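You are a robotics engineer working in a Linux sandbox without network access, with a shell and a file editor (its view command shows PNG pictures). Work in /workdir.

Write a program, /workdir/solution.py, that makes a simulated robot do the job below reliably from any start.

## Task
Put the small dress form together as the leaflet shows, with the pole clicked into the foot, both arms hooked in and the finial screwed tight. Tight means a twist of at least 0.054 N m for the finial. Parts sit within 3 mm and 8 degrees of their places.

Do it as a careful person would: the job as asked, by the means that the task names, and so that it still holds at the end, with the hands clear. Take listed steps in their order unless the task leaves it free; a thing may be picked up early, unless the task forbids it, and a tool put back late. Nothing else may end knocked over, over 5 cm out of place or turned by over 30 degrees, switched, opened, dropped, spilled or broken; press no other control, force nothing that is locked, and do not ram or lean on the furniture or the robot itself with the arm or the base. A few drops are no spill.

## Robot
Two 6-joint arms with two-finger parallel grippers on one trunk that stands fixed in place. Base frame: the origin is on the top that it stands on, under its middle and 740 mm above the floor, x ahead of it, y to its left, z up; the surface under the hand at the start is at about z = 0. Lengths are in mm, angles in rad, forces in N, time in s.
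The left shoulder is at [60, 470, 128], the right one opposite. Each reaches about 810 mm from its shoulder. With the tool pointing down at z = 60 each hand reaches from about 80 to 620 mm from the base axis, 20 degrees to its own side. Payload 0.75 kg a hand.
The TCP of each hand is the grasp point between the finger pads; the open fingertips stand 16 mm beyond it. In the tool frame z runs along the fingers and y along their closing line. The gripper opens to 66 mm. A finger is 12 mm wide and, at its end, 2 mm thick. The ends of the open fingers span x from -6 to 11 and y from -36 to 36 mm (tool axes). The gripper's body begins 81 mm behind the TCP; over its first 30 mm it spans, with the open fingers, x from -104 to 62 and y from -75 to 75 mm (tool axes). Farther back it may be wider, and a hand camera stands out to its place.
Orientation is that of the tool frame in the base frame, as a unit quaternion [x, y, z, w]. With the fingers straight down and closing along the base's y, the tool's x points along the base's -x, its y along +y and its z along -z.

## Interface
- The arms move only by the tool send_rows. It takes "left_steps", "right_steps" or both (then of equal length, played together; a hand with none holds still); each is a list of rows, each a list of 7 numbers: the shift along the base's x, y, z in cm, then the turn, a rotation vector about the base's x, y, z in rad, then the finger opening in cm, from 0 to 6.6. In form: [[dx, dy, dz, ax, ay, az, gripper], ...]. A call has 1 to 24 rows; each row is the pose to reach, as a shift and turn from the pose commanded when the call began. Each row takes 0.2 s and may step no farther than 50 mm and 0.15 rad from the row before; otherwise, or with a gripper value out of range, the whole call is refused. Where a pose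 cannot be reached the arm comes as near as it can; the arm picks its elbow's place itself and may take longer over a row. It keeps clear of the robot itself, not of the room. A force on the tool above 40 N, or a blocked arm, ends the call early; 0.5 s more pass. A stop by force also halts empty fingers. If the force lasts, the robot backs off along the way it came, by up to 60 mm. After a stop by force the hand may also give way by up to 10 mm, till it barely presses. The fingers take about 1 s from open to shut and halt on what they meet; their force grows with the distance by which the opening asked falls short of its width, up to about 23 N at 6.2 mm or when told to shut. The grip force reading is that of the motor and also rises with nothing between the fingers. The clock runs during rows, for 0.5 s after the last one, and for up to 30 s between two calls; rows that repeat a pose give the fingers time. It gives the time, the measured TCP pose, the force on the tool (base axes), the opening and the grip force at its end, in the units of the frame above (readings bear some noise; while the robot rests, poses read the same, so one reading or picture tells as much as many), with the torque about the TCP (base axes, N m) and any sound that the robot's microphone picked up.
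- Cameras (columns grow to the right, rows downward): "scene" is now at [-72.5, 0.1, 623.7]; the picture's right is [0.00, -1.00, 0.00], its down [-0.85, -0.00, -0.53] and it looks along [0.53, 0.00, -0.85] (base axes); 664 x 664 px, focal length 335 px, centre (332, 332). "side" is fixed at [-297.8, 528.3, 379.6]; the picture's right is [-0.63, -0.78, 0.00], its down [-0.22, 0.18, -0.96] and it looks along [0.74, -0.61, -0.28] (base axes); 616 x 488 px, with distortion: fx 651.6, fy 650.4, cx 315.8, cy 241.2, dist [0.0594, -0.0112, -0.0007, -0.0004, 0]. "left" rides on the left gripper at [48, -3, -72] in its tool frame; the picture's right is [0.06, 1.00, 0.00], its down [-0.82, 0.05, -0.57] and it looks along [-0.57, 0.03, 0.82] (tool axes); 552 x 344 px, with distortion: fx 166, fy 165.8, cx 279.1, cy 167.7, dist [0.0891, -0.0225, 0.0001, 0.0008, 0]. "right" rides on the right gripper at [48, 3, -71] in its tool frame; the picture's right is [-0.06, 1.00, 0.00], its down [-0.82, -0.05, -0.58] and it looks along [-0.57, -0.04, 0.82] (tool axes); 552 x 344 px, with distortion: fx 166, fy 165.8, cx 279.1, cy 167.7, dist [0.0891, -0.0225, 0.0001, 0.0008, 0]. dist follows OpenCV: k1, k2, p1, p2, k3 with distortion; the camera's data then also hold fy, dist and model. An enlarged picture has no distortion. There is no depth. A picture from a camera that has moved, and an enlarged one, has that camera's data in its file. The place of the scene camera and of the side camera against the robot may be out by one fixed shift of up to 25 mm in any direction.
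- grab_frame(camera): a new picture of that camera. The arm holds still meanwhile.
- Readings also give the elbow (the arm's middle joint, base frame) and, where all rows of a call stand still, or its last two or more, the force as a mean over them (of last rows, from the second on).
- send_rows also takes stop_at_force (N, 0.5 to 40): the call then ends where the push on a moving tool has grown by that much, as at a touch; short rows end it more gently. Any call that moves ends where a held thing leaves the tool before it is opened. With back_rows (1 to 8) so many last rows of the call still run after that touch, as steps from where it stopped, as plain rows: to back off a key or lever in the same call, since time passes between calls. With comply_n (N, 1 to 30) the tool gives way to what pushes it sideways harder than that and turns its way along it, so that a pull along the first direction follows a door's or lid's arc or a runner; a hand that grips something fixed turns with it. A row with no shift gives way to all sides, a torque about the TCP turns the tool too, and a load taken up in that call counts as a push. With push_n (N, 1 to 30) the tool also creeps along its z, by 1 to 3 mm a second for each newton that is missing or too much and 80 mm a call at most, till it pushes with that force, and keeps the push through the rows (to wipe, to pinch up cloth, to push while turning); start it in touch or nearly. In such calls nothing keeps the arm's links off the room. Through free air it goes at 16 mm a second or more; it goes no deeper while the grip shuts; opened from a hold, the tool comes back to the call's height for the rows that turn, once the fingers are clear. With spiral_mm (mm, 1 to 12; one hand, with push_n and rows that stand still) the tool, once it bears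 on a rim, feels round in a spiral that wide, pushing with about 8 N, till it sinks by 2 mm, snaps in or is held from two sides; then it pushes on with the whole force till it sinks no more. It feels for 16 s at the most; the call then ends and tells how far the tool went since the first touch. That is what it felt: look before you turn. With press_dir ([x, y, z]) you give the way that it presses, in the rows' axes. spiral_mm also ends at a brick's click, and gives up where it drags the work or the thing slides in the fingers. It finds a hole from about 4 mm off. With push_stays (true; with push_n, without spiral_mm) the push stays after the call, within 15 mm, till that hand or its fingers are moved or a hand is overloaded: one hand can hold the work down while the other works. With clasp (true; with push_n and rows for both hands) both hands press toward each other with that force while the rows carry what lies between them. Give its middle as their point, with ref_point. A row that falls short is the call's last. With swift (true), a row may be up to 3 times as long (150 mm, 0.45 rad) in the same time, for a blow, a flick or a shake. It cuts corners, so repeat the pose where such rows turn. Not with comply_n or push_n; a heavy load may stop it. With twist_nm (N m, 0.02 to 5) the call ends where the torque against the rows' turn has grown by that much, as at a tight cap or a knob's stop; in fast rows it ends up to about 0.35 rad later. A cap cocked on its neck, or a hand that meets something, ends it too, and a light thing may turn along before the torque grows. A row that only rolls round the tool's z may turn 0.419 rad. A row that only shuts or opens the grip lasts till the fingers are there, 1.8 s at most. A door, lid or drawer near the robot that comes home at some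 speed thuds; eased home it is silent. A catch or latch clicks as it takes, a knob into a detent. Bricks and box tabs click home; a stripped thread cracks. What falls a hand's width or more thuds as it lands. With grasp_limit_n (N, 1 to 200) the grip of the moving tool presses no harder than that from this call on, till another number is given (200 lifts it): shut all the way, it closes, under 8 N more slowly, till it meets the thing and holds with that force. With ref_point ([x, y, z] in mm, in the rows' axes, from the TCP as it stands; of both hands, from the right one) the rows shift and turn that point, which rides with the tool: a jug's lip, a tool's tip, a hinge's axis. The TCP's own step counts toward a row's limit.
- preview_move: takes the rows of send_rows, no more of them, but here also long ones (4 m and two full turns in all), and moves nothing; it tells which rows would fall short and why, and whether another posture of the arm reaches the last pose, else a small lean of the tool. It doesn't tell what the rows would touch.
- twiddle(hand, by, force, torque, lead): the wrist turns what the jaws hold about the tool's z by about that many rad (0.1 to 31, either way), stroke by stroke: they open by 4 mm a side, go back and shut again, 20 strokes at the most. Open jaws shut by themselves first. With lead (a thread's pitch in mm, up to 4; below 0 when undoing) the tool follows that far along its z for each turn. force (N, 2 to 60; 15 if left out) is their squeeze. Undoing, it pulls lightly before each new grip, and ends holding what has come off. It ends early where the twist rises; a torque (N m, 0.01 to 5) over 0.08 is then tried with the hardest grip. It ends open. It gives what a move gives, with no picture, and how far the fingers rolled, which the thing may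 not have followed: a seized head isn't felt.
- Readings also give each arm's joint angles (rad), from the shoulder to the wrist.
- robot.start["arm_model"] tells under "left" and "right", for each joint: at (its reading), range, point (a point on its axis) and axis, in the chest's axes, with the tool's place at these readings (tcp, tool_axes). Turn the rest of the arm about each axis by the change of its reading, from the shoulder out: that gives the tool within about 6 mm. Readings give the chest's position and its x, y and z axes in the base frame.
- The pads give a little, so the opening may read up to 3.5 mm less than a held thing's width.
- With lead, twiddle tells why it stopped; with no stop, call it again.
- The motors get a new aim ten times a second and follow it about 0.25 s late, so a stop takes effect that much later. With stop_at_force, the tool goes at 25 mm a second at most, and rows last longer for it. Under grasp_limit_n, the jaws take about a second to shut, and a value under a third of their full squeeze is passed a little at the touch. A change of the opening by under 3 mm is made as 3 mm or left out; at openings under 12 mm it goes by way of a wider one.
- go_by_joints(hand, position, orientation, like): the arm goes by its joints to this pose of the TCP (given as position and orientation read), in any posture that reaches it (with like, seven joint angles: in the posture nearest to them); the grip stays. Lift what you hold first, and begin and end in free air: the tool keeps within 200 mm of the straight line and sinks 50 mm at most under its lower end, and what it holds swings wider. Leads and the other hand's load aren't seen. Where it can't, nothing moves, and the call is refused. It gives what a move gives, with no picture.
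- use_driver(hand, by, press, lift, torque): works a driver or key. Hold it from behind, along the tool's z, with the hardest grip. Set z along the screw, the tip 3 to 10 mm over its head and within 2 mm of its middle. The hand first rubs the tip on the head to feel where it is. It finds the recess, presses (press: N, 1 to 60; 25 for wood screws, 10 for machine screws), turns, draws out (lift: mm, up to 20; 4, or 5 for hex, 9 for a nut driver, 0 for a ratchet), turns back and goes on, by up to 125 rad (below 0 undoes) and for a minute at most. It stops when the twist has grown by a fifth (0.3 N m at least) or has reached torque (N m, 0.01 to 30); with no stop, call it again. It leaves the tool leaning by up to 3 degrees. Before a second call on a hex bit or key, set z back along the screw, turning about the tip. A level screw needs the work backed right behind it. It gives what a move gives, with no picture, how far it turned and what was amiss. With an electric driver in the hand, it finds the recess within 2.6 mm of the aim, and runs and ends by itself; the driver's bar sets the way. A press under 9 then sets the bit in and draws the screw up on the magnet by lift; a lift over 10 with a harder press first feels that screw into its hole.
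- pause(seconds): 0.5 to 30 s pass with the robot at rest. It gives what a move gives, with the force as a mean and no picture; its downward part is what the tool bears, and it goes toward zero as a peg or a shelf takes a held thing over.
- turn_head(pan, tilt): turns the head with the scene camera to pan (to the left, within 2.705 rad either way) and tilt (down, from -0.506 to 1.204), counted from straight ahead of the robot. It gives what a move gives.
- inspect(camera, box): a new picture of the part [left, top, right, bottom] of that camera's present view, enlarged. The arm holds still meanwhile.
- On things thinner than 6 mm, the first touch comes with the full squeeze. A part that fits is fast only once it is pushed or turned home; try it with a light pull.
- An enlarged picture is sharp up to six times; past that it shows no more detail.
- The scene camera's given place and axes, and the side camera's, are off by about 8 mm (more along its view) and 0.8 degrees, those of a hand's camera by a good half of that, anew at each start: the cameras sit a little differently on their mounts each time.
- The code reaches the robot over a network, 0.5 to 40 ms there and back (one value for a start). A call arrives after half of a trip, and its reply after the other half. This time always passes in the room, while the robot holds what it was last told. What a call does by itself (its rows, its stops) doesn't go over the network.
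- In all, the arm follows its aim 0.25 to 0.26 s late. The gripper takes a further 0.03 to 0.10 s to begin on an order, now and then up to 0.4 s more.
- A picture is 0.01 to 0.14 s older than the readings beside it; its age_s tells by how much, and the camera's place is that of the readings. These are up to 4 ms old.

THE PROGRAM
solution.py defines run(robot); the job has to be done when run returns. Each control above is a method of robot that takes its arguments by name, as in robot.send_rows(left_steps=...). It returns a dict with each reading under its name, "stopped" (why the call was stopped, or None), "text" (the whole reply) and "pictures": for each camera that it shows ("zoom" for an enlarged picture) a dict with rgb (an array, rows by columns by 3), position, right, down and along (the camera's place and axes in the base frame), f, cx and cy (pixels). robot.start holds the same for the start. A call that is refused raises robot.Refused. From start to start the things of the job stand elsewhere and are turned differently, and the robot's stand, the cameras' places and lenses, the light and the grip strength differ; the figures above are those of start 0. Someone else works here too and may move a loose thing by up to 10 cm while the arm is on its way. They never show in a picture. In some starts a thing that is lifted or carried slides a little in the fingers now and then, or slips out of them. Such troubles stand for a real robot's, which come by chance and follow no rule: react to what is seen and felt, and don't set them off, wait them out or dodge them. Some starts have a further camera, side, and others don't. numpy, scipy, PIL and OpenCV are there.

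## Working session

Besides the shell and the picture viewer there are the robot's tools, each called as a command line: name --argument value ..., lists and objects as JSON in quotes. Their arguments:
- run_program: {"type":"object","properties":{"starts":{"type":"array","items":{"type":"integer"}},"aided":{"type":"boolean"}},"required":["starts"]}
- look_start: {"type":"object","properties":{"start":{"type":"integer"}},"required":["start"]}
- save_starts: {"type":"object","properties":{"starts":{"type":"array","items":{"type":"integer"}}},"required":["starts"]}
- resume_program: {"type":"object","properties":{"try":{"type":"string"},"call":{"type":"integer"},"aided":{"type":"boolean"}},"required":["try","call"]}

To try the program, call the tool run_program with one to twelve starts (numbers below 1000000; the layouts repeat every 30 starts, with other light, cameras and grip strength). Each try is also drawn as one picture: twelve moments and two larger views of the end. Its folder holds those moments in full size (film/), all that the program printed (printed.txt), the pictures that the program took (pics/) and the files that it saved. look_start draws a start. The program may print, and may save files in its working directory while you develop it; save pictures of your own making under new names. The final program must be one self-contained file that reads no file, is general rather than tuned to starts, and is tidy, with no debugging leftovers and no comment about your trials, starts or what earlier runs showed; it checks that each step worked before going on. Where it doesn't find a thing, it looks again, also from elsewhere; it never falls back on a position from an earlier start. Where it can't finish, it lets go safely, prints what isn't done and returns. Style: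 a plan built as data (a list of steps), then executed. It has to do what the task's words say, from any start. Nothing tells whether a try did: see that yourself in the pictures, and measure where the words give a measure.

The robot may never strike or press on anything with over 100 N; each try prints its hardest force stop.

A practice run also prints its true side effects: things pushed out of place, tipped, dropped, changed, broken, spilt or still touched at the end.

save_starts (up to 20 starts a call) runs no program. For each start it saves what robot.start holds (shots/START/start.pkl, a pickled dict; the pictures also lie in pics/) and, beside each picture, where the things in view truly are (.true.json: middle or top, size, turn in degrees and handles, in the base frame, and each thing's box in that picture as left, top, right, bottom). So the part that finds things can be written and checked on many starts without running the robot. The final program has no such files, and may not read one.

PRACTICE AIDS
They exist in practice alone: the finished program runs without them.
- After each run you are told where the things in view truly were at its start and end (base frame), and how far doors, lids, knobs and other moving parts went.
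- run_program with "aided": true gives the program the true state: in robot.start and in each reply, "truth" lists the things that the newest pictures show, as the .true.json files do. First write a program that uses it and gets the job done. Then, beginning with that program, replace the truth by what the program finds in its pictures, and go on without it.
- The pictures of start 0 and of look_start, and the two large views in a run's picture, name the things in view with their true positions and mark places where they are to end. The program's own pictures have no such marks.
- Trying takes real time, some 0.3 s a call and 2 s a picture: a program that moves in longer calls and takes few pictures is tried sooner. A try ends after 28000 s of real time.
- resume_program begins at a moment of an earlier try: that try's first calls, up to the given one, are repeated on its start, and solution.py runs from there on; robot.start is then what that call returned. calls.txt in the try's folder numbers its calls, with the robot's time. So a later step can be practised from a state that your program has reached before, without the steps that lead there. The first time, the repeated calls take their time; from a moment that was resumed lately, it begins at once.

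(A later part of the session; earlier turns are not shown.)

```bash
cd /workdir && cat src/e_parts.py src/f_arm.py src/g_space.py
```

```text
# ---------------------------------------------------------------- the parts of the kit

HOLE = 9.6
POLE_LENGTH, STUD_LENGTH, SOCKET_TOP, SOCKET_FLOOR = 228.0, 11.0, 45.0, 15.4
ARM_HOLE, PEG_LENGTH, LIMB_OFFSET = 31.0, 16.0, 24.5
HOLDER = pose((105, 135, BOARD_TOP))
TINTS = {"cream": (0.5, -0.09, 0.05), "wood": (-0.4, 0.22, 0.22), "brass": (-0.25, 0.12, 0.61),
         "black": (-0.42, -0.11, -0.1), "board": (0, 0, 0)}
FLIPPED, ON_SIDE = pose(rotation=rot(EX * np.pi)), pose(rotation=rot(EX * np.pi / 2))
PADS = ((3.5, 4), (3.5, 9), (6, 13), (0.5, 13))
FINGERTIPS = ((3.5, 14.5), (6.5, 14.5), (0, 14.5))


def grips_at(contacts, pads):
    """Tool poses, widths and costs of the grips from all round that close on contacts (point, line, width, cost)."""
    grips = []
    for point, closing, width, cost in contacts:
        across = unit(np.cross(closing, EZ if abs(closing[2]) < 0.9 else EX))
        for angle, side in product(np.arange(0, 360, 5) * DEG, (closing, -closing)):
            along = rot(closing * angle) @ np.cross(closing, across)
            frame = pose(point, np.c_[np.cross(side, along), side, along])
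            grips += [(frame @ pose((-x, 0, -z)), width, cost + 0.4 * rank) for rank, (x, z) in enumerate(pads)]
    return grips


class Part:
    """A part of the kit: its shape, its colour, the turns that leave it alike, its grips, and where it is now.

    Rests are the ways in which it usually lies; spare grips serve where it has fallen some other way.
    """

    def __init__(self, name, shape, tint, fold, grips, spare=(), rests=(np.eye(4),)):
        self.name, self.shape, self.tint, self.fold = name, shape, tint, fold
        self.grips, self.spare, self.rests = grips, list(spare), rests
        self.skin = np.vstack([hull.skin(6) for hull in shape.hulls])
        self.middle, self.size = (self.skin.min(0) + self.skin.max(0)) / 2, np.ptp(self.skin, axis=0)
        self.lift, self.slides = (90.0, np.arange(-96, 37, 6)) if name == "pole" else (45.0, np.arange(-12, 7, 6))
        self.place, self.fitted, self.sure, self.tried, self.mirages = None, False, False, [], []

    def lose(self):
        self.place, self.fitted, self.sure = None, False, False

    def hulls(self, place=None):
        return [hull.at(self.place if place is None else place) for hull in self.shape.hulls]

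    def centre(self):
        return apply(self.place, self.middle)

    def surroundings(self, margin):
        points = apply(self.place, self.skin)
        return np.vstack([points - margin, points + margin])

    def doubt(self, shift, turn):
        """How far a fit may move the part. Upright, pole and finial show too little of their turn to go by."""
        blind = self.name in ("pole", "finial") and (self.place is None or lean_of(self.place) < 0.5)
        return spread(shift, turn * np.array([1, 1, 0.02 if blind else 1]))

    def turns(self):
        return [upright((0, 0, 0), 2 * np.pi * k / self.fold) for k in range(self.fold)]

    def turned(self, place, turn):
        """A pose turned about the middle of the part."""
        return nudge(place @ pose(self.middle), np.r_[0, 0, 0, turn]) @ pose(-self.middle)

    def lookalikes(self, place):
        """Poses in which the part has much the same outline; a ball-like one has it in all."""
        yaws = np.arange(0, 360 / min(self.fold, 4), 45) * DEG
        turns = [rotvec(rot(EZ * yaw) @ rot(EX * over)) for yaw in yaws for over in (0, np.pi)]
        if self.size.max() < 1.15 * self.size.min():
            turns += list(Rotation.random(90, random_state=0).as_rotvec())
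        return [place @ self.turned(np.eye(4), turn) for turn in turns]

    def righted(self, place):
        """A pose, turned over if that makes no difference and brings the top up."""
        return place @ self.turned(np.eye(4), EX * np.pi) if self.name == "neck plate" and place[2, 2] < 0 else place

    def apart(self, first, second):
        """The angle between two poses, less the turns that leave the part alike."""
        between = inv(first) @ second
        return np.hypot(lean_of(between), wrap(yaw_of(between), 2 * np.pi / self.fold))


def round_rings(*profile):
    return [(z, radius, radius) for z, radius in profile]


def bearing(degrees):
    return rot(EZ * degrees * DEG) @ EX


def block(name, tint, rings, heights, band=None, holes=(), pads=PADS):
    """A part with a square hole that slides down the pole; its long axis is x."""
    shape = Shape().loft(rings).hole(0, rings[-1][0], HOLE).hole(0, 0, HOLE, -1)
    for x in holes:
        shape.hole(x, rings[-1][0], 6.6)
    if band:
        shape.band(rings, *band)
    z, a, b = np.array(rings, float).T
    if 0 < a.max() - b.max() < 3:
        shape.seams(rings)
    ways = (90,) if a.max() > 30 else (90, 0) if a.max() > b.max() else range(0, 180, 30)
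    contacts = [(EZ * h, bearing(way), 2 * (a if way == 0 else b).max(), 0.3 * rank)
                for rank, h in enumerate(heights) for way in ways]
    faces = [(np.array([x, y, z[-1] / 2]), EZ, z[-1], 2) for x in (-22, 22) for y in (-8, 8) if a.max() > 30]
    part = Part(name, shape, tint, 2 if a.max() > b.max() else 4, grips_at(contacts, pads), grips_at(faces, PADS[:2]))
    part.height = z[-1]
    return part


def foot():
    disc = round_rings((0, 65.2), (9, 66), (10.8, 65.1), (15, 48))
    shape = Shape().loft(disc, 96, rims=(0.5, 0)).loft([(15, 14, 14), (SOCKET_TOP, 14, 14)], 4, rims=(0, 1))
    return Part("foot", shape.hole(0, SOCKET_TOP, HOLE), "black", 4, [])


def pole():
    top = POLE_LENGTH - STUD_LENGTH
    shape = Shape().loft([(0, 4.5, 4.5), (top - 1.6, 4.5, 4.5), (top, 3.2, 3.2)], 4)
    shape.loft([(top, 2.8, 2.8), (POLE_LENGTH - 1.6, 2.8, 2.8), (POLE_LENGTH, 1.9, 1.9)], 12, rims=(0, 0.5))
    contacts = [(EZ * h, way, 9.0, (h - 65) / 30) for h in (65, 100, 130, 165, 195) for way in (EX, EY)]
    middle = [(EZ * POLE_LENGTH / 2, way, 9.0, 2) for way in (EX, EY)]
    return Part("pole", shape, None, 4, grips_at(contacts, PADS[:3]), grips_at(middle, FINGERTIPS), (ON_SIDE,))


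def stud_grips():
    return grips_at([((POLE_LENGTH + 2) * EZ, way, 6.0, 0) for way in (EX, EY)], PADS[1:2])


def padded_arm():
    """Its origin is where the peg leaves the bracket; the limb hangs down at -x."""
    limb = round_rings((-103, 4), (-98.6, 6.9), (-29, 9.3), (2.6, 9.55), (7.5, 5.3))
    bracket = round_rings((0, 0.3), (1, 2.5), (3.5, 3.5), (4.1, 3.5), (6.6, 2.5), (7.6, 0.3))
    beside = pose(-EX * LIMB_OFFSET)
    shape = Shape().loft(limb, 24, beside, rims=(0.5, None)).band(limb, -90, -86, 24, beside)
    shape.loft(bracket, 16, pose(-10.4 * EX), rims=(None, None), flats=(15.9, 6.1))
    shape.loft(round_rings((-PEG_LENGTH, 1.8), (1 - PEG_LENGTH, 3), (0, 3)), 4, rims=(None, 0))
    contacts = [(np.array([-LIMB_OFFSET, 0, z]), bearing(way), width, cost + 0.3 * (way % 90 > 0))
                for z, width, cost in ((-8, 19, 0), (-35, 18, 0), (-60, 16, 0.3), (-82, 15, 0.6))
                for way in (0, 20, 90, 160)]
    contacts.append((np.array([-12.0, 0, 3.5]), EX, 43.0, 0.5))
    grips = grips_at(contacts, (*PADS[:2], (3.5, 12)))
    return Part("padded arm", shape, "cream", 1, grips, rests=(ON_SIDE, inv(ON_SIDE)))


def finial():
    rings = round_rings((0, 11), (5, 13.4), (15, 13.5), (22.1, 9), (25, 3.4))
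    contacts = [(EZ * 12, bearing(way), 27.0, 0) for way in range(0, 180, 30)]
    shape = Shape().loft(rings, 32, rims=(0.5, None)).hole(0, 0, 6.4, -1, 16)
    return Part("finial", shape, "wood", 12, grips_at(contacts, PADS[1:]))


def kit():
    return {
        "foot": foot(), "pole": pole(), "first arm": padded_arm(), "second arm": padded_arm(), "finial": finial(),
        "stem": block("wooden stem", "wood", [(0, 13, 13), (12, 16, 16), (30, 12, 12)], (13, 16)),
        "hip": block("hip block", "cream", [(0, 41, 28), (20, 42, 29), (38, 39, 27)], (20, 24), (18.7, 21)),
        "waist": block("waist block", "cream", [(0, 39, 27), (13.5, 35.5, 24.7), (27, 31, 22)], (15, 18),
                       (22.6, 24.9)),
        "chest": block("chest block", "cream", [(0, 31, 22), (23.7, 38.6, 28.3), (34, 40, 28)], (24, 27),
                       (25.8, 28.1)),
        "shoulder": block("shoulder block", "cream", [(0, 40, 28), (16, 44, 23), (27, 43, 16)], (15, 18),
                          holes=(ARM_HOLE, -ARM_HOLE)),
        "neck": block("neck block", "cream", [(0, 16.5, 15.5), (22, 12, 12)], (12, 15)),
        "plate": block("neck plate", "brass", [(0, 13.5, 13.5), (9, 13.5, 13.5)], (6.5, 7.5), pads=PADS[2:]),
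    }
# ---------------------------------------------------------------- arm kinematics

JOINTS = [0, 1, 3, 4, 5, 6]
OPEN = 66.0
DRAG = np.array([3, 14, 7.5, 4.5, 4.5, 3.5]) * 1e-3
DROOP = np.array([[0, 0, 0], [2.4, 4.2, 1.9], [2.0, 2.1, 0], [8.5, 0, 0], [3.0, 0, 0], [0, 0, 0]]) * 1e-3
ERROR_SPREAD = np.r_[np.array([2, 1.5, 1.5, 5, 4, 5]) * DEG, spread([40, 40, 2], [0.1, 0.1, 2]), spread(4, 0.5)]


def about(axis, angles):
    """Rotation matrices about y (1) or z (2) for an array of angles."""
    out = np.zeros(np.shape(angles) + (3, 3))
    i, j = (axis + 1) % 3, (axis + 2) % 3
    out[..., axis, axis] = 1
    out[..., i, i] = out[..., j, j] = np.cos(angles)
    out[..., j, i], out[..., i, j] = np.sin(angles), -np.sin(angles)
    return out


def read_camera(picture):
    u, _, vt = np.linalg.svd(np.array([picture["right"], picture["down"], picture["along"]], float).T)
    return pose(picture["position"], u @ vt)


class Arm:
    """One arm: its chain as the motors read it, and the errors that lie between that and the world.

    The errors are six joint offsets, the place of the base in the world and the seat of the hand camera.
    """

    def __init__(self, side, start):
        self.side, self.sign = side, 1 if side == "left" else -1
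        model = start["arm_model"][side]
        self.signs = np.array([-self.sign, 1, 1, -self.sign, 1, -self.sign])
        points, at = np.array(model["point"])[JOINTS], np.array(model["at"])[JOINTS]
        self.limits = np.sort(np.array(model["range"])[JOINTS] * self.signs[:, None], axis=1)
        self.shoulder = points[1] + start["chest position"]
        upper = points[2] - points[1]
        self.lengths = norm(np.array([upper, points[4] - points[2], model["tcp"] - points[4]]))
        outward = about(2, at[0] * self.signs[0]) @ EX
        self.crank = np.arctan2(upper @ outward, upper[2]) - at[1]
        self.errors, self.first_base, self.sightings = np.zeros(18), np.eye(4), []
        self.joints, self.load, self.held = at * self.signs, None, None
        self.update(start)
        self.seat = inv(self.read) @ read_camera(start["pictures"][side])
        self.aim, self.sag = self.read, np.zeros(6)
        self.grip = min(self.opening, OPEN)

    def update(self, reply):
        turn = Rotation.from_quat(reply[self.side + "_orientation"]).as_matrix()
        self.read = pose(reply[self.side + "_position"], turn)
        counts = np.array(reply[self.side + "_joint angles"])[JOINTS] * self.signs
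        weights = np.array([30, 30, 30, 1200, 1200, 1200])
        rows = np.vstack([weights[:, None] * self.jacobian(counts), 1200 * np.eye(6)])
        misses = np.r_[weights * gap(self.read, self.chain(counts)[0]), np.zeros(6)]
        self.joints = counts + np.linalg.lstsq(rows, misses, rcond=None)[0]
        self.opening = reply[self.side + "_gripper_width"]
        self.twist = reply[self.side + "_torque"][2]
        self.force = np.array(reply[self.side + "_contact_force"])  # DEV
        if self.load:
            self.load.place = self.tool() @ self.held

    def chain(self, u):
        """Tool pose, wrist and elbow in the base frame for joint angles (one set or many)."""
        u = np.asarray(u, float)
        waist = about(2, u[..., 0])
        elbow = self.shoulder + self.lengths[0] * (waist @ about(1, u[..., 1] + self.crank))[..., 2]
        forearm = waist @ about(1, u[..., 1] + u[..., 2])
        wrist = elbow + self.lengths[1] * forearm[..., 2]
        tool = np.zeros(u.shape[:-1] + (4, 4))
        tool[..., :3, :3] = forearm @ about(2, u[..., 3]) @ about(1, u[..., 4]) @ about(2, u[..., 5])
        tool[..., :3, 3], tool[..., 3, 3] = wrist + self.lengths[2] * tool[..., :3, 2], 1
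        return tool, wrist, elbow

    def jacobian(self, u):
        tools = self.chain(u + 1e-5 * np.eye(7, 6))[0]
        return np.array([gap(tool, tools[6]) for tool in tools[:6]]).T / 1e-5

    def unchain(self, tool):
        """Joint angles with the elbow up and the wrist bent forward; a pose out of reach is cut short."""
        upper, fore, hand = self.lengths
        x, y, z = np.moveaxis(tool[..., :3, 3] - hand * tool[..., :3, 2] - self.shoulder, -1, 0)
        bend = np.arccos(np.clip((x * x + y * y + z * z - upper ** 2 - fore ** 2) / (2 * upper * fore), -1, 1))
        lift = np.arctan2(np.hypot(x, y), z) - np.arctan2(fore * np.sin(bend), upper + fore * np.cos(bend))
        waist = np.arctan2(y, x)
        w = np.swapaxes(about(2, waist) @ about(1, lift + bend), -1, -2) @ tool[..., :3, :3]
        return np.stack([waist, lift - self.crank, bend + self.crank, np.arctan2(w[..., 1, 2], w[..., 0, 2]),
                         np.arccos(np.clip(w[..., 2, 2], -1, 1)), np.arctan2(w[..., 2, 1], -w[..., 2, 0])], -1)

    def nearest(self, tool, like):
        u = self.unchain(tool)
        if like[4] < 0:
            u[3:] = u[3] + np.pi, -u[4], u[5] + np.pi
        return like + wrap(u - like)

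    def droop(self, u):
        """What has to be added to each joint's aim to make up for the weight of hand, wrist and elbow."""
        tool, wrist, elbow = self.chain(u + 1e-3 * np.eye(7, 6))
        heights = np.c_[tool[:, 2, 2], wrist[:, 2] / 100, elbow[:, 2] / 100]
        return np.sum(DROOP * (heights[:6] - heights[6]), 1) / 1e-3

    def base(self, errors=None):
        return nudge(self.first_base, (self.errors if errors is None else errors)[6:12])

    def world(self, u):
        """True tool pose, wrist and elbow in the world for joint readings."""
        base = self.base()
        tool, wrist, elbow = self.chain(u + self.errors[:6])
        return base @ tool, apply(base, wrist), apply(base, elbow)

    def tool(self):
        return self.world(self.joints)[0]

    def readings_for(self, tool):
        """The joint readings at which the tool truly has this world pose (one or many)."""
        u = self.unchain(inv(self.base()) @ tool) - self.errors[:6]
        u[..., 3:] = wrap(u[..., 3:])
        return u

    def freedom(self, u):
        """How far (rad) joint readings lie from limits, full stretch, a tight fold and a straight wrist."""
        u = np.asarray(u)
        limits = np.minimum(u - self.limits[:, 0], self.limits[:, 1] - u).min(-1)
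        return np.min([limits, u[..., 2] - self.crank - 0.25, 2.5 * (2.82 - u[..., 2]), u[..., 4] - 0.2], 0)

    def mount(self, errors=None):
        return nudge(self.seat, (self.errors if errors is None else errors)[12:])

    def camera(self, u, errors=None):
        errors = self.errors if errors is None else errors
        return self.base(errors) @ self.chain(u + errors[:6])[0] @ self.mount(errors)

    def learn(self, u, camera, information):
        """Takes in where the hand camera truly was at these joint readings, and fits the errors anew."""
        covariance = np.linalg.inv(information + np.diag(spread(50, 20) ** -2)) + np.diag(spread(0.5, 0.1) ** 2)
        self.sightings.append((u, camera, np.linalg.cholesky(np.linalg.inv(covariance)).T))

        def misses(errors):
            return np.array([whiten @ gap(seen, self.camera(at, errors)) for at, seen, whiten in self.sightings])

        for round_ in range(4):
            now = misses(self.errors)
            weights = 1 / np.sqrt(1 + (norm(now) / 5) ** 2) if round_ else np.ones(len(now))
            rows = [((now - misses(self.errors + 1e-4 * step)) * weights[:, None]).ravel() / 1e-4
                    for step in np.diag(ERROR_SPREAD)]
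            rows = np.array(rows).T
            self.certainty = rows.T @ rows + np.eye(18)
            pull = rows.T @ (now * weights[:, None]).ravel() - self.errors / ERROR_SPREAD
            self.errors = self.errors + ERROR_SPREAD * np.linalg.solve(self.certainty, pull)
        return norm(misses(self.errors))

    def doubt(self, u, part="camera"):
        """Standard deviations of the camera's or the tool's world pose at these joint readings."""
        def place(errors):
            camera = self.camera(u, errors)
            return camera if part == "camera" else camera @ inv(self.mount(errors))

        rows = np.array([gap(place(self.errors + 1e-3 * step), place(self.errors)) / 1e-3
                         for step in np.diag(ERROR_SPREAD)])
        certainty = self.certainty if self.sightings else np.eye(18)
        return np.sqrt(np.diag(rows.T @ np.linalg.solve(certainty, rows)))
# ---------------------------------------------------------------- room for the arms

def finger_hull(side):
    levels = ((17, -2.5, 9, 2.5), (-52, -14, 32, 24), (-80, -12, 28, 24))
    return Hull([(x, side * y, z) for z, back, front, thick in levels for x in (back, front) for y in (0, thick)])


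FINGERS = [finger_hull(1), finger_hull(-1)]
PALM = [box((-33, 25), (-76, 76), (-105, -68)), box((25, 62), (-14, 14), (-95, -64)),
        box((-104, -33), (-22, 22), (-135, -93)), box((-35, 35), (-36, 36), (-215, -105))]
PALM_SKIN = np.vstack([hull.skin(14) for hull in PALM])
FINGER_SKINS = [hull.skin(5) for hull in FINGERS]
FINGER_SKINS = [skin[(skin[:, 2] > -20) | (np.arange(len(skin)) % 4 == 0)] for skin in FINGER_SKINS]
LINK_RADIUS = 42.0


def hand_hulls(tool, opening):
    jaws = [hull.at(tool @ pose(EY * side * opening / 2)) for hull, side in zip(FINGERS, (1, -1))]
    return jaws + [hull.at(tool) for hull in PALM]


def hand_skin(opening):
    return np.vstack([skin + EY * side * opening / 2 for skin, side in zip(FINGER_SKINS, (1, -1))] + [PALM_SKIN])


def link_points(arm, joints):
    """Points along the upper arm and the forearm."""
    _, wrist, elbow = arm.world(joints)
    shoulder = apply(arm.base(), arm.shoulder)
    share = np.linspace(0, 1, 8)[:, None]
    return np.concatenate([elbow[..., None, :] + share[:4] * (shoulder - elbow)[..., None, :],
                           elbow[..., None, :] + share * (wrist - elbow)[..., None, :]], -2)


def arm_hulls(arm, joints, opening):
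    tool, wrist, elbow = arm.world(joints)
    ends = ((apply(arm.base(), arm.shoulder), elbow), (elbow, wrist))
    cube = box(*[(-0.8 * LINK_RADIUS, 0.8 * LINK_RADIUS)] * 3).corners
    return hand_hulls(tool, opening) + [Hull(np.vstack([a + cube, b + cube])) for a, b in ends]


class Space:
    """What one arm, with its fingers so far apart and a load (points in tool axes), has to keep clear of."""

    def __init__(self, arm, hulls, opening, load=None, floor=True):
        self.arm, self.hulls, self.floor, self.loaded = arm, hulls, floor, load is not None
        self.skin = hand_skin(opening) if load is None else np.vstack([hand_skin(opening), load])
        self.padding = np.clip(-0.05 * self.skin[:, 2], 0, 5)

    def room(self, points, radii, enough):
        """Distance to the nearest obstacle for each set of balls, up to enough."""
        least, reach = np.full(len(points), float(enough)), enough + radii.max()
        if self.floor:
            least = np.minimum(least, (points[..., 2] - radii - BOARD_TOP * over_board(points, 3)).min(1))
        low, high = points.min(1) - reach, points.max(1) + reach
        for hull in self.hulls:
            sets = np.nonzero(np.all((low < hull.high) & (high > hull.low), 1))[0]
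            if len(sets):
                near = np.all((points[sets] > hull.low - reach) & (points[sets] < hull.high + reach), 2)
                which, ball = np.nonzero(near)
                np.minimum.at(least, sets[which], hull.distance(points[sets][near]) - radii[ball])
        return least

    def hand_room(self, tools, enough=30):
        tools = np.reshape(tools, (-1, 4, 4))
        return self.room(self.skin @ tools[:, :3, :3].transpose(0, 2, 1) + tools[:, None, :3, 3], self.padding, enough)

    def clearance(self, joints, enough=30):
        joints = np.reshape(joints, (-1, 6))
        if not len(joints):
            return np.zeros(0)
        points = link_points(self.arm, joints)
        links = self.room(points, np.full(points.shape[1], LINK_RADIUS), enough)
        return np.minimum(self.hand_room(self.arm.world(joints)[0], enough), links)

    def arches(self, start, goal):
        """Paths that rise, go across and sink: first with the tool turning about the vertical, then by the joints."""
        first, last = (self.arm.world(joints)[0] for joints in (start, goal))
        top, yaw = max(first[2, 3], last[2, 3]), yaw_of(last @ inv(first))
        for turn in (yaw, yaw - np.sign(yaw) * 2 * np.pi, None):
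            for share, over in ((1, 0), (1, 30), (0.5, 0), (0.5, 30), (1, 70), (0, 30), (0.5, 70), (1, 130)):
                up, down = (shifted(p, k * (top + over - p[2, 3]) * EZ) for p, k in ((first, share), (last, 1)))
                count = 1 if turn is None else int(2 + norm(gap(down, up)[:3]) / 15 + abs(turn) / 0.07)
                rest = gap(nudge(down, np.r_[0, 0, 0, 0, 0, -(turn or 0)]), up)
                across = [nudge(nudge(up, k * rest), np.r_[0, 0, 0, 0, 0, k * (turn or 0)])
                          for k in np.linspace(0, 1, count + 1)[1:]]
                path = self.arm.readings_for(np.array(straight(first, up, 15) + across + straight(down, last, 15)))
                jumps = np.sum(np.abs(np.diff([start, *path], axis=0)).max(1) > 0.6)
                if self.arm.freedom(path).min() > 0.03 and jumps <= (turn is None):
                    yield [start, *path]

    def route(self, start, goal, margin):
        """Corners of a path in joint angles that keeps the margin, or as much of it as its ends have."""
        ends = self.clearance([start, goal], margin)

        def free(*corners):
            path = paced(corners, 0.025)
            away = np.stack([travel(path, start), travel(path, goal)], 1)
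            needed = np.minimum(margin, (ends - 1 + 25 * away).min(1))
            return all(np.all(self.clearance(path[k::6], margin) >= needed[k::6]) for k in (3, 0, 5, 2, 4, 1)
                       if k < len(path))

        if not self.loaded and free(start, goal):
            return [start, goal]
        for path in self.arches(start, goal):
            if free(*path):
                return path
        log("DETOUR", self.arm.side, self.loaded)  # DEV
        trail, corners = self.detour(start, goal, free), [0]
        while corners[-1] < len(trail) - 1:
            at = corners[-1]
            corners.append(next(k for k in range(len(trail) - 1, at, -1) if k == at + 1 or free(trail[at], trail[k])))
        trail = [trail[k] for k in corners]
        for share, k in product((0.5, 0.5, 0.3, 0.2), range(1, len(trail) - 1)):
            nearer = trail[k] + share * ((trail[k - 1] + trail[k + 1]) / 2 - trail[k])
            trail[k] = nearer if free(trail[k - 1], nearer, trail[k + 1]) else trail[k]
        return trail

    def detour(self, start, goal, free):
        """Grows random trees of free steps from both ends till they meet."""
        trees, random = [[(start, None)], [(goal, None)]], np.random.default_rng(1)
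        for attempt in range(400):
            grown, other = trees[attempt % 2], trees[1 - attempt % 2]
            target = start + random.uniform(-0.2, 1.2) * (goal - start) + random.normal(0, 0.15 + attempt / 300, 6)
            target[1] -= random.uniform(0, 0.4)
            node = min(grown, key=lambda n: travel(n[0], target))
            target = node[0] + (target - node[0]) * min(1, random.uniform(0.1, 0.8) / travel(node[0], target))
            if self.arm.freedom(target) > 0.03 and free(node[0], target):
                grown.append((target, node))
                for node in sorted(other, key=lambda n: travel(n[0], target))[:2] + other[:1]:
                    if free(target, node[0]):
                        return (branch(grown[-1])[::-1] + branch(node))[::1 if attempt % 2 == 0 else -1]
        raise Trouble(f"no clear way for the {self.arm.side} arm")


def branch(node):
    return [node[0]] + (branch(node[1]) if node[1] else [])


def travel(a, b):
    """Distance between joint angles, the joints weighed by how far they move the hand."""
    return norm((np.asarray(a) - b) * (1, 1, 0.8, 0.4, 0.45, 0.25))


def paced(corners, step):
    """Joint angles at even steps along a path, both ends among them."""
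    corners = np.array(corners)
    marks = np.r_[0, np.cumsum(travel(corners[1:], corners[:-1]) + 1e-9)]
    stops = np.linspace(0, marks[-1], int(np.ceil(marks[-1] / step)) + 2)
    return np.stack([np.interp(stops, marks, column) for column in corners.T], 1)


def straight(start, end, step=6.0, turn=0.03):
    """Poses on the straight way from one pose to another, without the first."""
    whole = gap(end, start)
    count = int(max(1, np.ceil(norm(whole[:3]) / step), np.ceil(norm(whole[3:]) / turn)))
    return [nudge(start, whole * k / count) for k in range(1, count + 1)]
```

```bash
cd /workdir && cat src/h_rig.py src/i_find.py
```

```text
# ---------------------------------------------------------------- moving and looking

HAND_ZOOM = (0.25, 0.0, 0.75, 0.5)


class Rig:
    """The robot: moves that make up for the play of the joints, and pictures placed in the world."""

    def __init__(self, robot):
        self.robot = robot
        self.arms = [Arm(side, robot.start) for side in ("left", "right")]
        self.plain = {name: robot.start["pictures"][name] for name in ("scene", "left", "right")}
        self.scene_camera, self.heard = None, ""

    def other(self, arm):
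        return self.arms[1 - self.arms.index(arm)]

    def hear(self, reply):
        self.heard += str(reply.get("heard") or "")
        if reply.get("heard"): log("HEARD", reply["heard"])  # DEV
        return reply

    def note(self, reply):
        self.hear(reply)
        for arm in self.arms:
            arm.update(reply)

    def send(self, arm, aims, **options):
        """Plays tool poses (as the motors read them), one a row; tells why the robot stopped, if it did."""
        aims = [step for before, aim in zip([arm.aim] + aims, aims) for step in straight(before, aim, 45, 0.1)]
        for first in range(0, len(aims), 24):
            batch = aims[first:first + 24]
            rows = [[*(gap(aim, arm.aim) / (10, 10, 10, 1, 1, 1)).tolist(), float(arm.grip) / 10] for aim in batch]
            reply = self.robot.send_rows(**{arm.side + "_steps": rows}, **options)
            self.note(reply)
            arm.aim = batch[-1]
            stopped = reply["stopped"] or next((name for name in reply if "out of reach" in name), None)
            if stopped:
                log("STOPPED", arm.side, stopped, arm.force, reply.get("heard"))  # DEV
                self.anchor(arm)
                return stopped
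        return None

    def drive(self, arm, path, learn=True, **options):
        """Follows joint readings, each joint led by the drag of its friction in the way that it goes."""
        aims, trailing = [], arm.joints
        for joints in path:
            trailing = np.clip(trailing, joints - 0.002, joints + 0.002)
            way = (joints - trailing) / 0.002
            aims.append(arm.chain(joints + arm.droop(joints) + arm.sag + way * DRAG)[0])
        stopped = self.send(arm, aims, **options)
        if learn and not stopped:
            arm.sag = np.clip(arm.sag + 0.4 * (np.abs(way) > 0.7) * (path[-1] - arm.joints), -0.015, 0.015)
        return stopped

    def follow(self, arm, corners):
        path = paced(corners, 0.045 if arm.load else 0.06)
        arm.sag = arm.sag * np.exp(-travel(corners[0], corners[-1]))
        ease = [path[-1] + share * (path[-2] - path[-1]) for share in (0.4, 0.1)]
        stopped = self.drive(arm, [*path[1:-1], *ease, path[-1]])
        if stopped:
            raise Trouble(f"the {arm.side} arm was stopped on its way: {stopped}")

    def glide(self, arm, tool, step=6.0, **options):
        """Takes the tool straight to a world pose, so many mm a row."""
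        return self.drive(arm, [arm.readings_for(p) for p in straight(arm.tool(), tool, step)], **options)

    def settle(self, arm, tool, within=0.7, tries=5, point=(0, 0, 0), heed=(1, 1, 1)):
        """Works the tool to a nearby world pose; gives the mm that a point of it is still off, weighed by heed."""
        for attempt in range(tries + 1):
            miss = norm((apply(tool, point) - apply(arm.tool(), point)) * heed)
            if attempt == tries or (miss < within and norm(gap(tool, arm.tool())[3:]) < within * DEG):
                return miss
            self.drive(arm, [arm.readings_for(tool)])

    def anchor(self, arm):
        """Makes the present pose the commanded one, from which rows count."""
        aim = arm.chain(arm.joints + arm.droop(arm.joints))[0]
        turn = Rotation.from_matrix(aim[:3, :3]).as_quat()
        try:
            self.note(self.robot.go_by_joints(hand=arm.side, position=aim[:3, 3].tolist(), orientation=turn.tolist()))
        except self.robot.Refused:
            log("anchor refused")  # DEV
            aim = arm.read
        arm.aim, arm.sag = aim, np.zeros(6)

    def press(self, arm, force, **options):
        """Pushes straight down with a force, giving way to the sides; anchor has to follow."""
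        rows = [[0.0] * 6 + [float(arm.grip) / 10]] * 12
        reply = self.robot.send_rows(**{arm.side + "_steps": rows}, push_n=force, press_dir=[0, 0, -1], **options)
        self.note(reply)
        log("press", force, options, reply["stopped"], reply.get("heard"), arm.force, arm.tool()[:3, 3])  # DEV
        return reply["stopped"]

    def jaws(self, arm, opening, **options):
        arm.grip = float(np.clip(opening, 0, OPEN))
        self.send(arm, [arm.aim] * 2, **options)
        return arm.opening

    def picture(self, camera, part=None):
        """A new picture; part is the box to enlarge, in shares of the width and height."""
        if part is None:
            self.plain[camera] = self.hear(self.robot.grab_frame(camera=camera))["pictures"][camera]
            return self.plain[camera]
        height, width = self.plain[camera]["rgb"].shape[:2]
        corners = np.multiply(part, (width, height, width, height))
        return self.hear(self.robot.inspect(camera=camera, box=corners.tolist()))["pictures"]["zoom"]

    def part_round(self, name, camera, points, least):
        """The box of a camera's picture that holds the points and is no smaller than least."""
        plain = self.plain[name]
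        local = apply(inv(camera), points)
        pixels = plain["f"] * local[:, :2] / np.maximum(local[:, 2:], 20) + (plain["cx"], plain["cy"])
        shares = np.clip(pixels / plain["rgb"].shape[1::-1], 0, 1)
        half = max(least, np.ptp(shares, axis=0).max()) / 2
        middle = np.clip((shares.min(0) + shares.max(0)) / 2, half, 1 - half)
        return np.r_[middle - half, middle + half]

    def scene_view(self, points=None):
        part = None if points is None else self.part_round("scene", self.scene_camera, points, 1 / 6)
        return View(self.picture("scene", part), self.scene_camera)

    def hand_view(self, arm, points=None):
        camera = arm.camera(arm.joints)
        part = HAND_ZOOM if points is None else self.part_round(arm.side, camera, points, 1 / 6)
        return View(self.picture(arm.side, part), camera)

    def find_board(self):
        """The scene camera's pose over the board."""
        given = read_camera(self.picture("scene"))
        whole = View(self.plain["scene"], given)
        rough = shifted(given, board_shift(whole, np.arange(-500, 201, 10.0)))
        patches = [[(x, y, BOARD_TOP) for x in (-170, 150) for y in ys] for ys in ((-340, -40), (40, 340), (-300, 300))]
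        views = [View(self.picture("scene", self.part_round("scene", rough, patch, 0)), rough) for patch in patches]
        found = []
        for view in views:
            view.camera = rough
            whole.camera = seek_grid(view, line_image(view)[0], 3 * DEG)
            if whole.camera is not None:
                guess = shifted(whole.camera, board_shift(whole, GRID_STEP * np.arange(-1, 2)))
                found.append(track_grid(views, guess, spread(10, 1)))
        if not found or max(f[2] for f in found) < 200:
            raise Trouble("the grid of the board is not to be seen")
        return max(found, key=lambda f: f[2])[0]

    def place_robot(self):
        """Finds roughly where the robot stands in the world."""
        self.scene_camera = self.find_board()
        for arm in self.arms:
            arm.first_base = pose((self.scene_camera[:3, 3] - self.plain["scene"]["position"]) * (1, 1, 0))

    def follow_board(self):
        """Takes in a shift of the board against the robot; tells whether there was one."""
        change = self.find_board() @ inv(self.scene_camera)
        change = upright((*change[:2, 3], 0), yaw_of(change))
        log("board", gap(change, np.eye(4)) / spread(1, 1))  # DEV
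        if norm(change[:3, 3]) + 200 * abs(yaw_of(change)) < 1.5:
            return False
        self.scene_camera = change @ self.scene_camera
        for arm in self.arms:
            arm.first_base = change @ arm.first_base
            arm.sightings = [(joints, change @ camera, whiten) for joints, camera, whiten in arm.sightings]
        return True

    def sight_grid(self, arm, landmarks, view=None):
        """Finds the hand camera's pose from the grid and lets the arm learn its errors from it."""
        view = view or self.hand_view(arm)
        joints, expected = arm.joints, arm.camera(arm.joints)
        doubt = arm.doubt(joints) + spread(0.7, 0.15)
        guess, views = expected, [view]
        if doubt[:3].max() > 2.5 or doubt[3:].max() > 0.6 * DEG:
            guess = seek_grid(view, line_image(view)[0], min(3 * doubt[3:].max(), 10 * DEG) + DEG)
            if guess is None:
                return False
            views.append(View(self.picture(arm.side), guess))
            hand = hand_hulls(guess @ inv(arm.mount()), arm.opening)
            reach = min(np.ceil(3 * doubt[:2].max() / 10), 7)
            guess = shifted(guess, outline_shift(views[1], landmarks, hand, 10 * np.arange(-reach, reach + 1)))
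        camera, information, count, share = track_grid(views, guess, 2 * doubt, (6, 4, 3, 2, 1.5))
        believed = count > 60 and share > 0.5 and np.all(np.abs(gap(camera, expected)) < 4.5 * doubt)
        if believed:
            arm.learn(joints, camera, information)
        view.camera = arm.camera(joints)
        return believed
# ---------------------------------------------------------------- finding the parts

MAP_X, MAP_Y, MAP_STEP = (-440, 200), (-470, 470), 2.0
BINS = 8


def floor_under(points):
    return BOARD_TOP * over_board(points)


def rested(part, place, way=EZ, level=0.0):
    """The pose moved along a way till the part just lies on the board, on the table or at a higher level."""
    for _ in range(2):
        points = apply(place, part.skin)
        place = shifted(place, way / way[2] * (np.maximum(floor_under(points), level) - points[:, 2]).max())
    return place


def tint_of(colours, board):
    red, green, blue = np.moveaxis(colours - board, -1, 0)
    return np.stack([(red + green + blue) / 3, red - green, green - blue], -1)


def map_points(z):
    x, y = np.meshgrid(np.arange(*MAP_X, MAP_STEP), np.arange(*MAP_Y, MAP_STEP), indexing="ij")
    return np.stack([x, y, np.full_like(x, z)], -1)


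def odd_spots(views, hulls):
    """Middles and half widths of patches that differ from the board and the table and that no hull hides."""
    points = map_points(BOARD_TOP)
    top, seen = np.zeros(points.shape, np.float32), np.zeros(points.shape[:2], bool)
    for view in views:
        here = view.sees(points)
        top[here], seen = sample(view.log, view.project(points))[here], seen | here
    hidden, eye = np.zeros(seen.shape, np.uint8), views[0].camera[:3, 3]
    for hull in hulls:
        shade = eye + (hull.corners - eye) * (eye[2] - BOARD_TOP) / np.maximum(eye[2] - hull.corners[:, 2:], 100)
        outline = cv2.convexHull(((shade[:, 1::-1] - points[0, 0, 1::-1]) / MAP_STEP).astype(np.int32))
        cv2.fillConvexPoly(hidden, outline, 1)
    seen &= cv2.dilate(hidden, np.ones((5, 5), np.uint8)) == 0
    coarse, odd = np.clip((top - 2.5) * 80, 0, 255), seen.copy()
    for ground, near in ((over_board(points), over_board(points, 10)), (~over_board(points), ~over_board(points, -10))):
        filled = np.where((ground & seen)[..., None], coarse, np.median(coarse[ground & seen], 0))
        odd &= ~near | (norm((coarse - cv2.medianBlur(filled.astype(np.uint8), 111)) / 80) > 0.27)
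    solid = cv2.morphologyEx(odd.astype(np.uint8), cv2.MORPH_OPEN, np.ones((3, 3), np.uint8))
    solid = cv2.morphologyEx(solid, cv2.MORPH_CLOSE, np.ones((5, 5), np.uint8))
    depth = cv2.distanceTransform(np.pad(solid, 1), cv2.DIST_L2, 5)[1:-1, 1:-1] * MAP_STEP
    sharp = norm(cv2.morphologyEx(top, cv2.MORPH_GRADIENT, np.ones((3, 3), np.uint8))) > 0.35
    sharp &= seen & (over_board(points, -6) | ~over_board(points, 10))
    spots = []
    while depth.max() > 4.5:
        at = np.unravel_index(np.argmax(depth), depth.shape)
        away = norm(points - points[at])
        if np.sum(sharp[away < depth[at] + 12]) > 12:
            spots.append((points[at], float(depth[at])))
        depth[away < max(25, 1.5 * depth[at])] = 0
    return spots


def changed_spots(before, after, hulls, moving):
    """Points on the floor or on top of hulls where two views of one camera differ, away from moving hulls."""
    change = after.log - before.log
    change = np.clip(norm(change - np.median(change, (0, 1))) - 0.15, 0, 0.3)
    for hull in moving:
        outline = cv2.convexHull(after.project(hull.corners).astype(np.int32))
        cv2.polylines(cv2.fillConvexPoly(change, outline, 0), [outline], True, 0, 15)
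    change, spots = cv2.GaussianBlur(change, (0, 0), 7), []
    for _ in range(10):
        _, most, _, pixel = cv2.minMaxLoc(change)
        cv2.circle(change, pixel, 20, 0, -1)
        if most > 0.025 and over_board(after.on_level(pixel, BOARD_TOP), 300):
            tops = {h.high[2] for h in hulls if h.distance(after.on_level(pixel, h.high[2] + 15) - 15 * EZ) < 20}
            spots += [after.on_level(pixel, level + 15) - 15 * EZ for level in [0, *sorted(tops)]]
    return spots


def edge_maps(view, known=()):
    """For each of a few directions, how clear an edge of that direction lies at or beside each pixel.

    The edges of known parts do not count.
    """
    down, right = np.gradient(view.log, axis=(0, 1))
    maps, fresh = [], np.ones(view.size[::-1], np.float32)
    for part in known:
        _, points, tangents, _ = seen_pieces(part.shape, part.place, view, ())
        ends = np.stack([view.project(points + way * tangents) for way in (-1.5, 1.5)], 1)
        cv2.polylines(fresh, list(np.round(ends).astype(np.int32)), False, 0.2, 3)
    for angle in np.arange(BINS) * np.pi / BINS:
        across = norm(np.cos(angle) * right + np.sin(angle) * down)
        along = norm(np.cos(angle) * down - np.sin(angle) * right)
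        clear = np.clip((across - 1.5 * along) / 0.08, 0, 1).astype(np.float32) * fresh
        maps.append(cv2.GaussianBlur(cv2.dilate(clear, np.ones((3, 3), np.uint8)), (0, 0), 1.0))
    return np.array(maps)


def slide_over(view, maps, shape, place, blockers, reach):
    """Slides a shape's edges over the picture; gives the best match and the pose, on the same level, that has it."""
    index, points, tangents, _ = seen_pieces(shape, place, view, blockers)
    if len(index) < 12:
        return 0.0, place
    some = slice(None, None, 1 + len(index) // 120)
    pixels, _, normals = view.frame(points[some], tangents[some])
    bins = np.round(np.arctan2(normals[:, 1], normals[:, 0]) / np.pi * BINS).astype(int) % BINS
    wide = int(reach * view.f / view.depth(points).mean() / 2)
    ticks = 2 * np.arange(-wide, wide + 1)
    columns, rows = (np.clip(np.round(pixels[:, k, None]).astype(int) + ticks, 0, view.size[k] - 1) for k in (0, 1))
    weights = shape.pieces[index[some], 16]
    scores = np.tensordot(weights, maps[bins[:, None, None], rows[:, :, None], columns[:, None, :]], 1) / weights.sum()
    row, column = np.unravel_index(np.argmax(scores), scores.shape)
    middle = points.mean(0)
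    moved = view.on_level(view.project(middle) + (ticks[column], ticks[row]), middle[2])
    return scores.max(), shifted(place, moved - middle)


def hunch(view, maps, part, spot, rest, blockers):
    """The best match of a part that lies in a given way somewhere near a spot."""
    period = 2 * np.pi / (part.fold if abs(rest[2, 2]) > 0.5 else 1)
    size = norm(part.size[:2] if abs(rest[2, 2]) > 0.5 else part.size)
    guesses = []
    for yaw in np.arange(0, period - 1e-6, np.clip(7 / size, 2 * DEG, 15 * DEG)):
        place = rested(part, upright(spot, yaw) @ rest @ pose(-part.middle), unit(view.camera[:3, 3] - spot))
        guesses.append(slide_over(view, maps, part.shape, place, blockers, 18 + size / 5))
    return max(guesses, key=lambda guess: guess[0])


def any_lies(part, view, spot, known):
    """The best matches of a part that rests in whatever way at the level of a spot, lower ones preferred."""
    random, size, eye = np.random.default_rng(0), norm(part.size), view.camera[:3, 3]
    rests = (np.eye(4), FLIPPED, ON_SIDE, inv(ON_SIDE))
    turns = [upright((0, 0, 0), yaw * DEG) @ rest for rest in rests for yaw in range(0, 360, 4)]
    turns += [pose(rotation=turn) for turn in Rotation.random(1500, random_state=0).as_matrix()]
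    places = [pose(spot + 15 * EZ) @ turn @ pose(-part.middle) for turn in turns]
    for grain, reach, kept, wobble in ((1.6, 22 + size / 5, 50, 7), (1.1, 9, 30, 3), (0.8, 5, 16, 0)):
        coarse = view.coarse(spot, grain * min(1, size / 80))
        maps, best = edge_maps(coarse, known), []
        places = [rested(part, place, unit(eye - apply(place, part.middle)), spot[2]) for place in places]
        guesses = [slide_over(coarse, maps, part.shape, place, (), reach) for place in places]
        for _, place in sorted(guesses, key=lambda guess: apply(guess[1], part.middle)[2] * size / 7e4 - guess[0]):
            if len(best) < kept and all(part.apart(place, other) > 12 / size for other in best):
                best.append(place)
        wobbles = random.normal(0, wobble * DEG, (12, 3)) * (np.arange(12) > 0)[:, None]
        places = [part.turned(place, turn) for place in best for turn in wobbles]
    return best


def fit_loosely(part, guess, views, blockers, slack=0.3):
    """Fits a part that may lie in any way; one view alone tells little of its height."""
    for reaches in (REACHES[:-2], REACHES[-3:]):
        fit = fit_shapes([(part.shape, guess, spread([4, 4, len(views) ** 2], 8))], views, blockers, reaches, slack)[0]
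        guess = fit.place
    return fit


def fit_in_depth(part, guesses, views, blockers, slack):
    """The best fit among guesses, each first moved along the first view's line of sight to suit the last view."""
    coarse = views[-1].coarse(apply(guesses[0], part.middle), 0.8)
    maps, fits = edge_maps(coarse), []
    for guess in guesses:
        way = unit(views[0].camera[:3, 3] - apply(guess, part.middle))
        places = [shifted(guess, step * way) for step in sorted(range(-40, 41, 4), key=abs)]
        scores = [slide_over(coarse, maps, part.shape, place, blockers, 2.5)[0] for place in places]
        best = np.argmax(scores - 0.008 * np.arange(len(scores)))
        fits.append(fit_loosely(part, places[best], views, blockers, slack))
    return max(fits, key=lambda fit: fit.evidence + 3 * (fit is fits[0]))


def fit_lying(part, guess, view, blockers):
    """Fits a part that lies on the floor as it usually does."""
    tilt = 3 if part.name == "padded arm" else 0.3
    way, sigma = unit(view.camera[:3, 3] - guess[:3, 3]), spread([4, 4, 0.3 + tilt / 4], [tilt, tilt, 8])
    for reaches in (REACHES[:-2], REACHES[-3:]):
        fit = fit_shapes([(part.shape, rested(part, guess, way), sigma)], [view], blockers, reaches)[0]
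        guess = fit.place
    return fit


def trust(part, fit, view):
    """The share of its edges that a fit found, less where most of the part is hidden."""
    return min(fit.share, fit.count / (1 + 0.45 * len(seen_pieces(part.shape, fit.place, view, ())[0])))


def shows_tint(part, place, view, board, blockers=()):
    points = seen_pieces(part.shape, place, view, blockers)[1]
    if part.tint is None or len(points) < 5:
        return True
    inner = np.array([(hull.low + hull.high) / 2 for hull in part.hulls(place)])
    inner = inner[np.argmin(norm(points[:, None] - inner), 1)]
    tint = tint_of(np.median(sample(view.log, view.project(0.7 * points + 0.3 * inner)), 0), board)
    return min(TINTS, key=lambda name: norm((tint - TINTS[name]) * (0.4, 1, 1))) == part.tint
```

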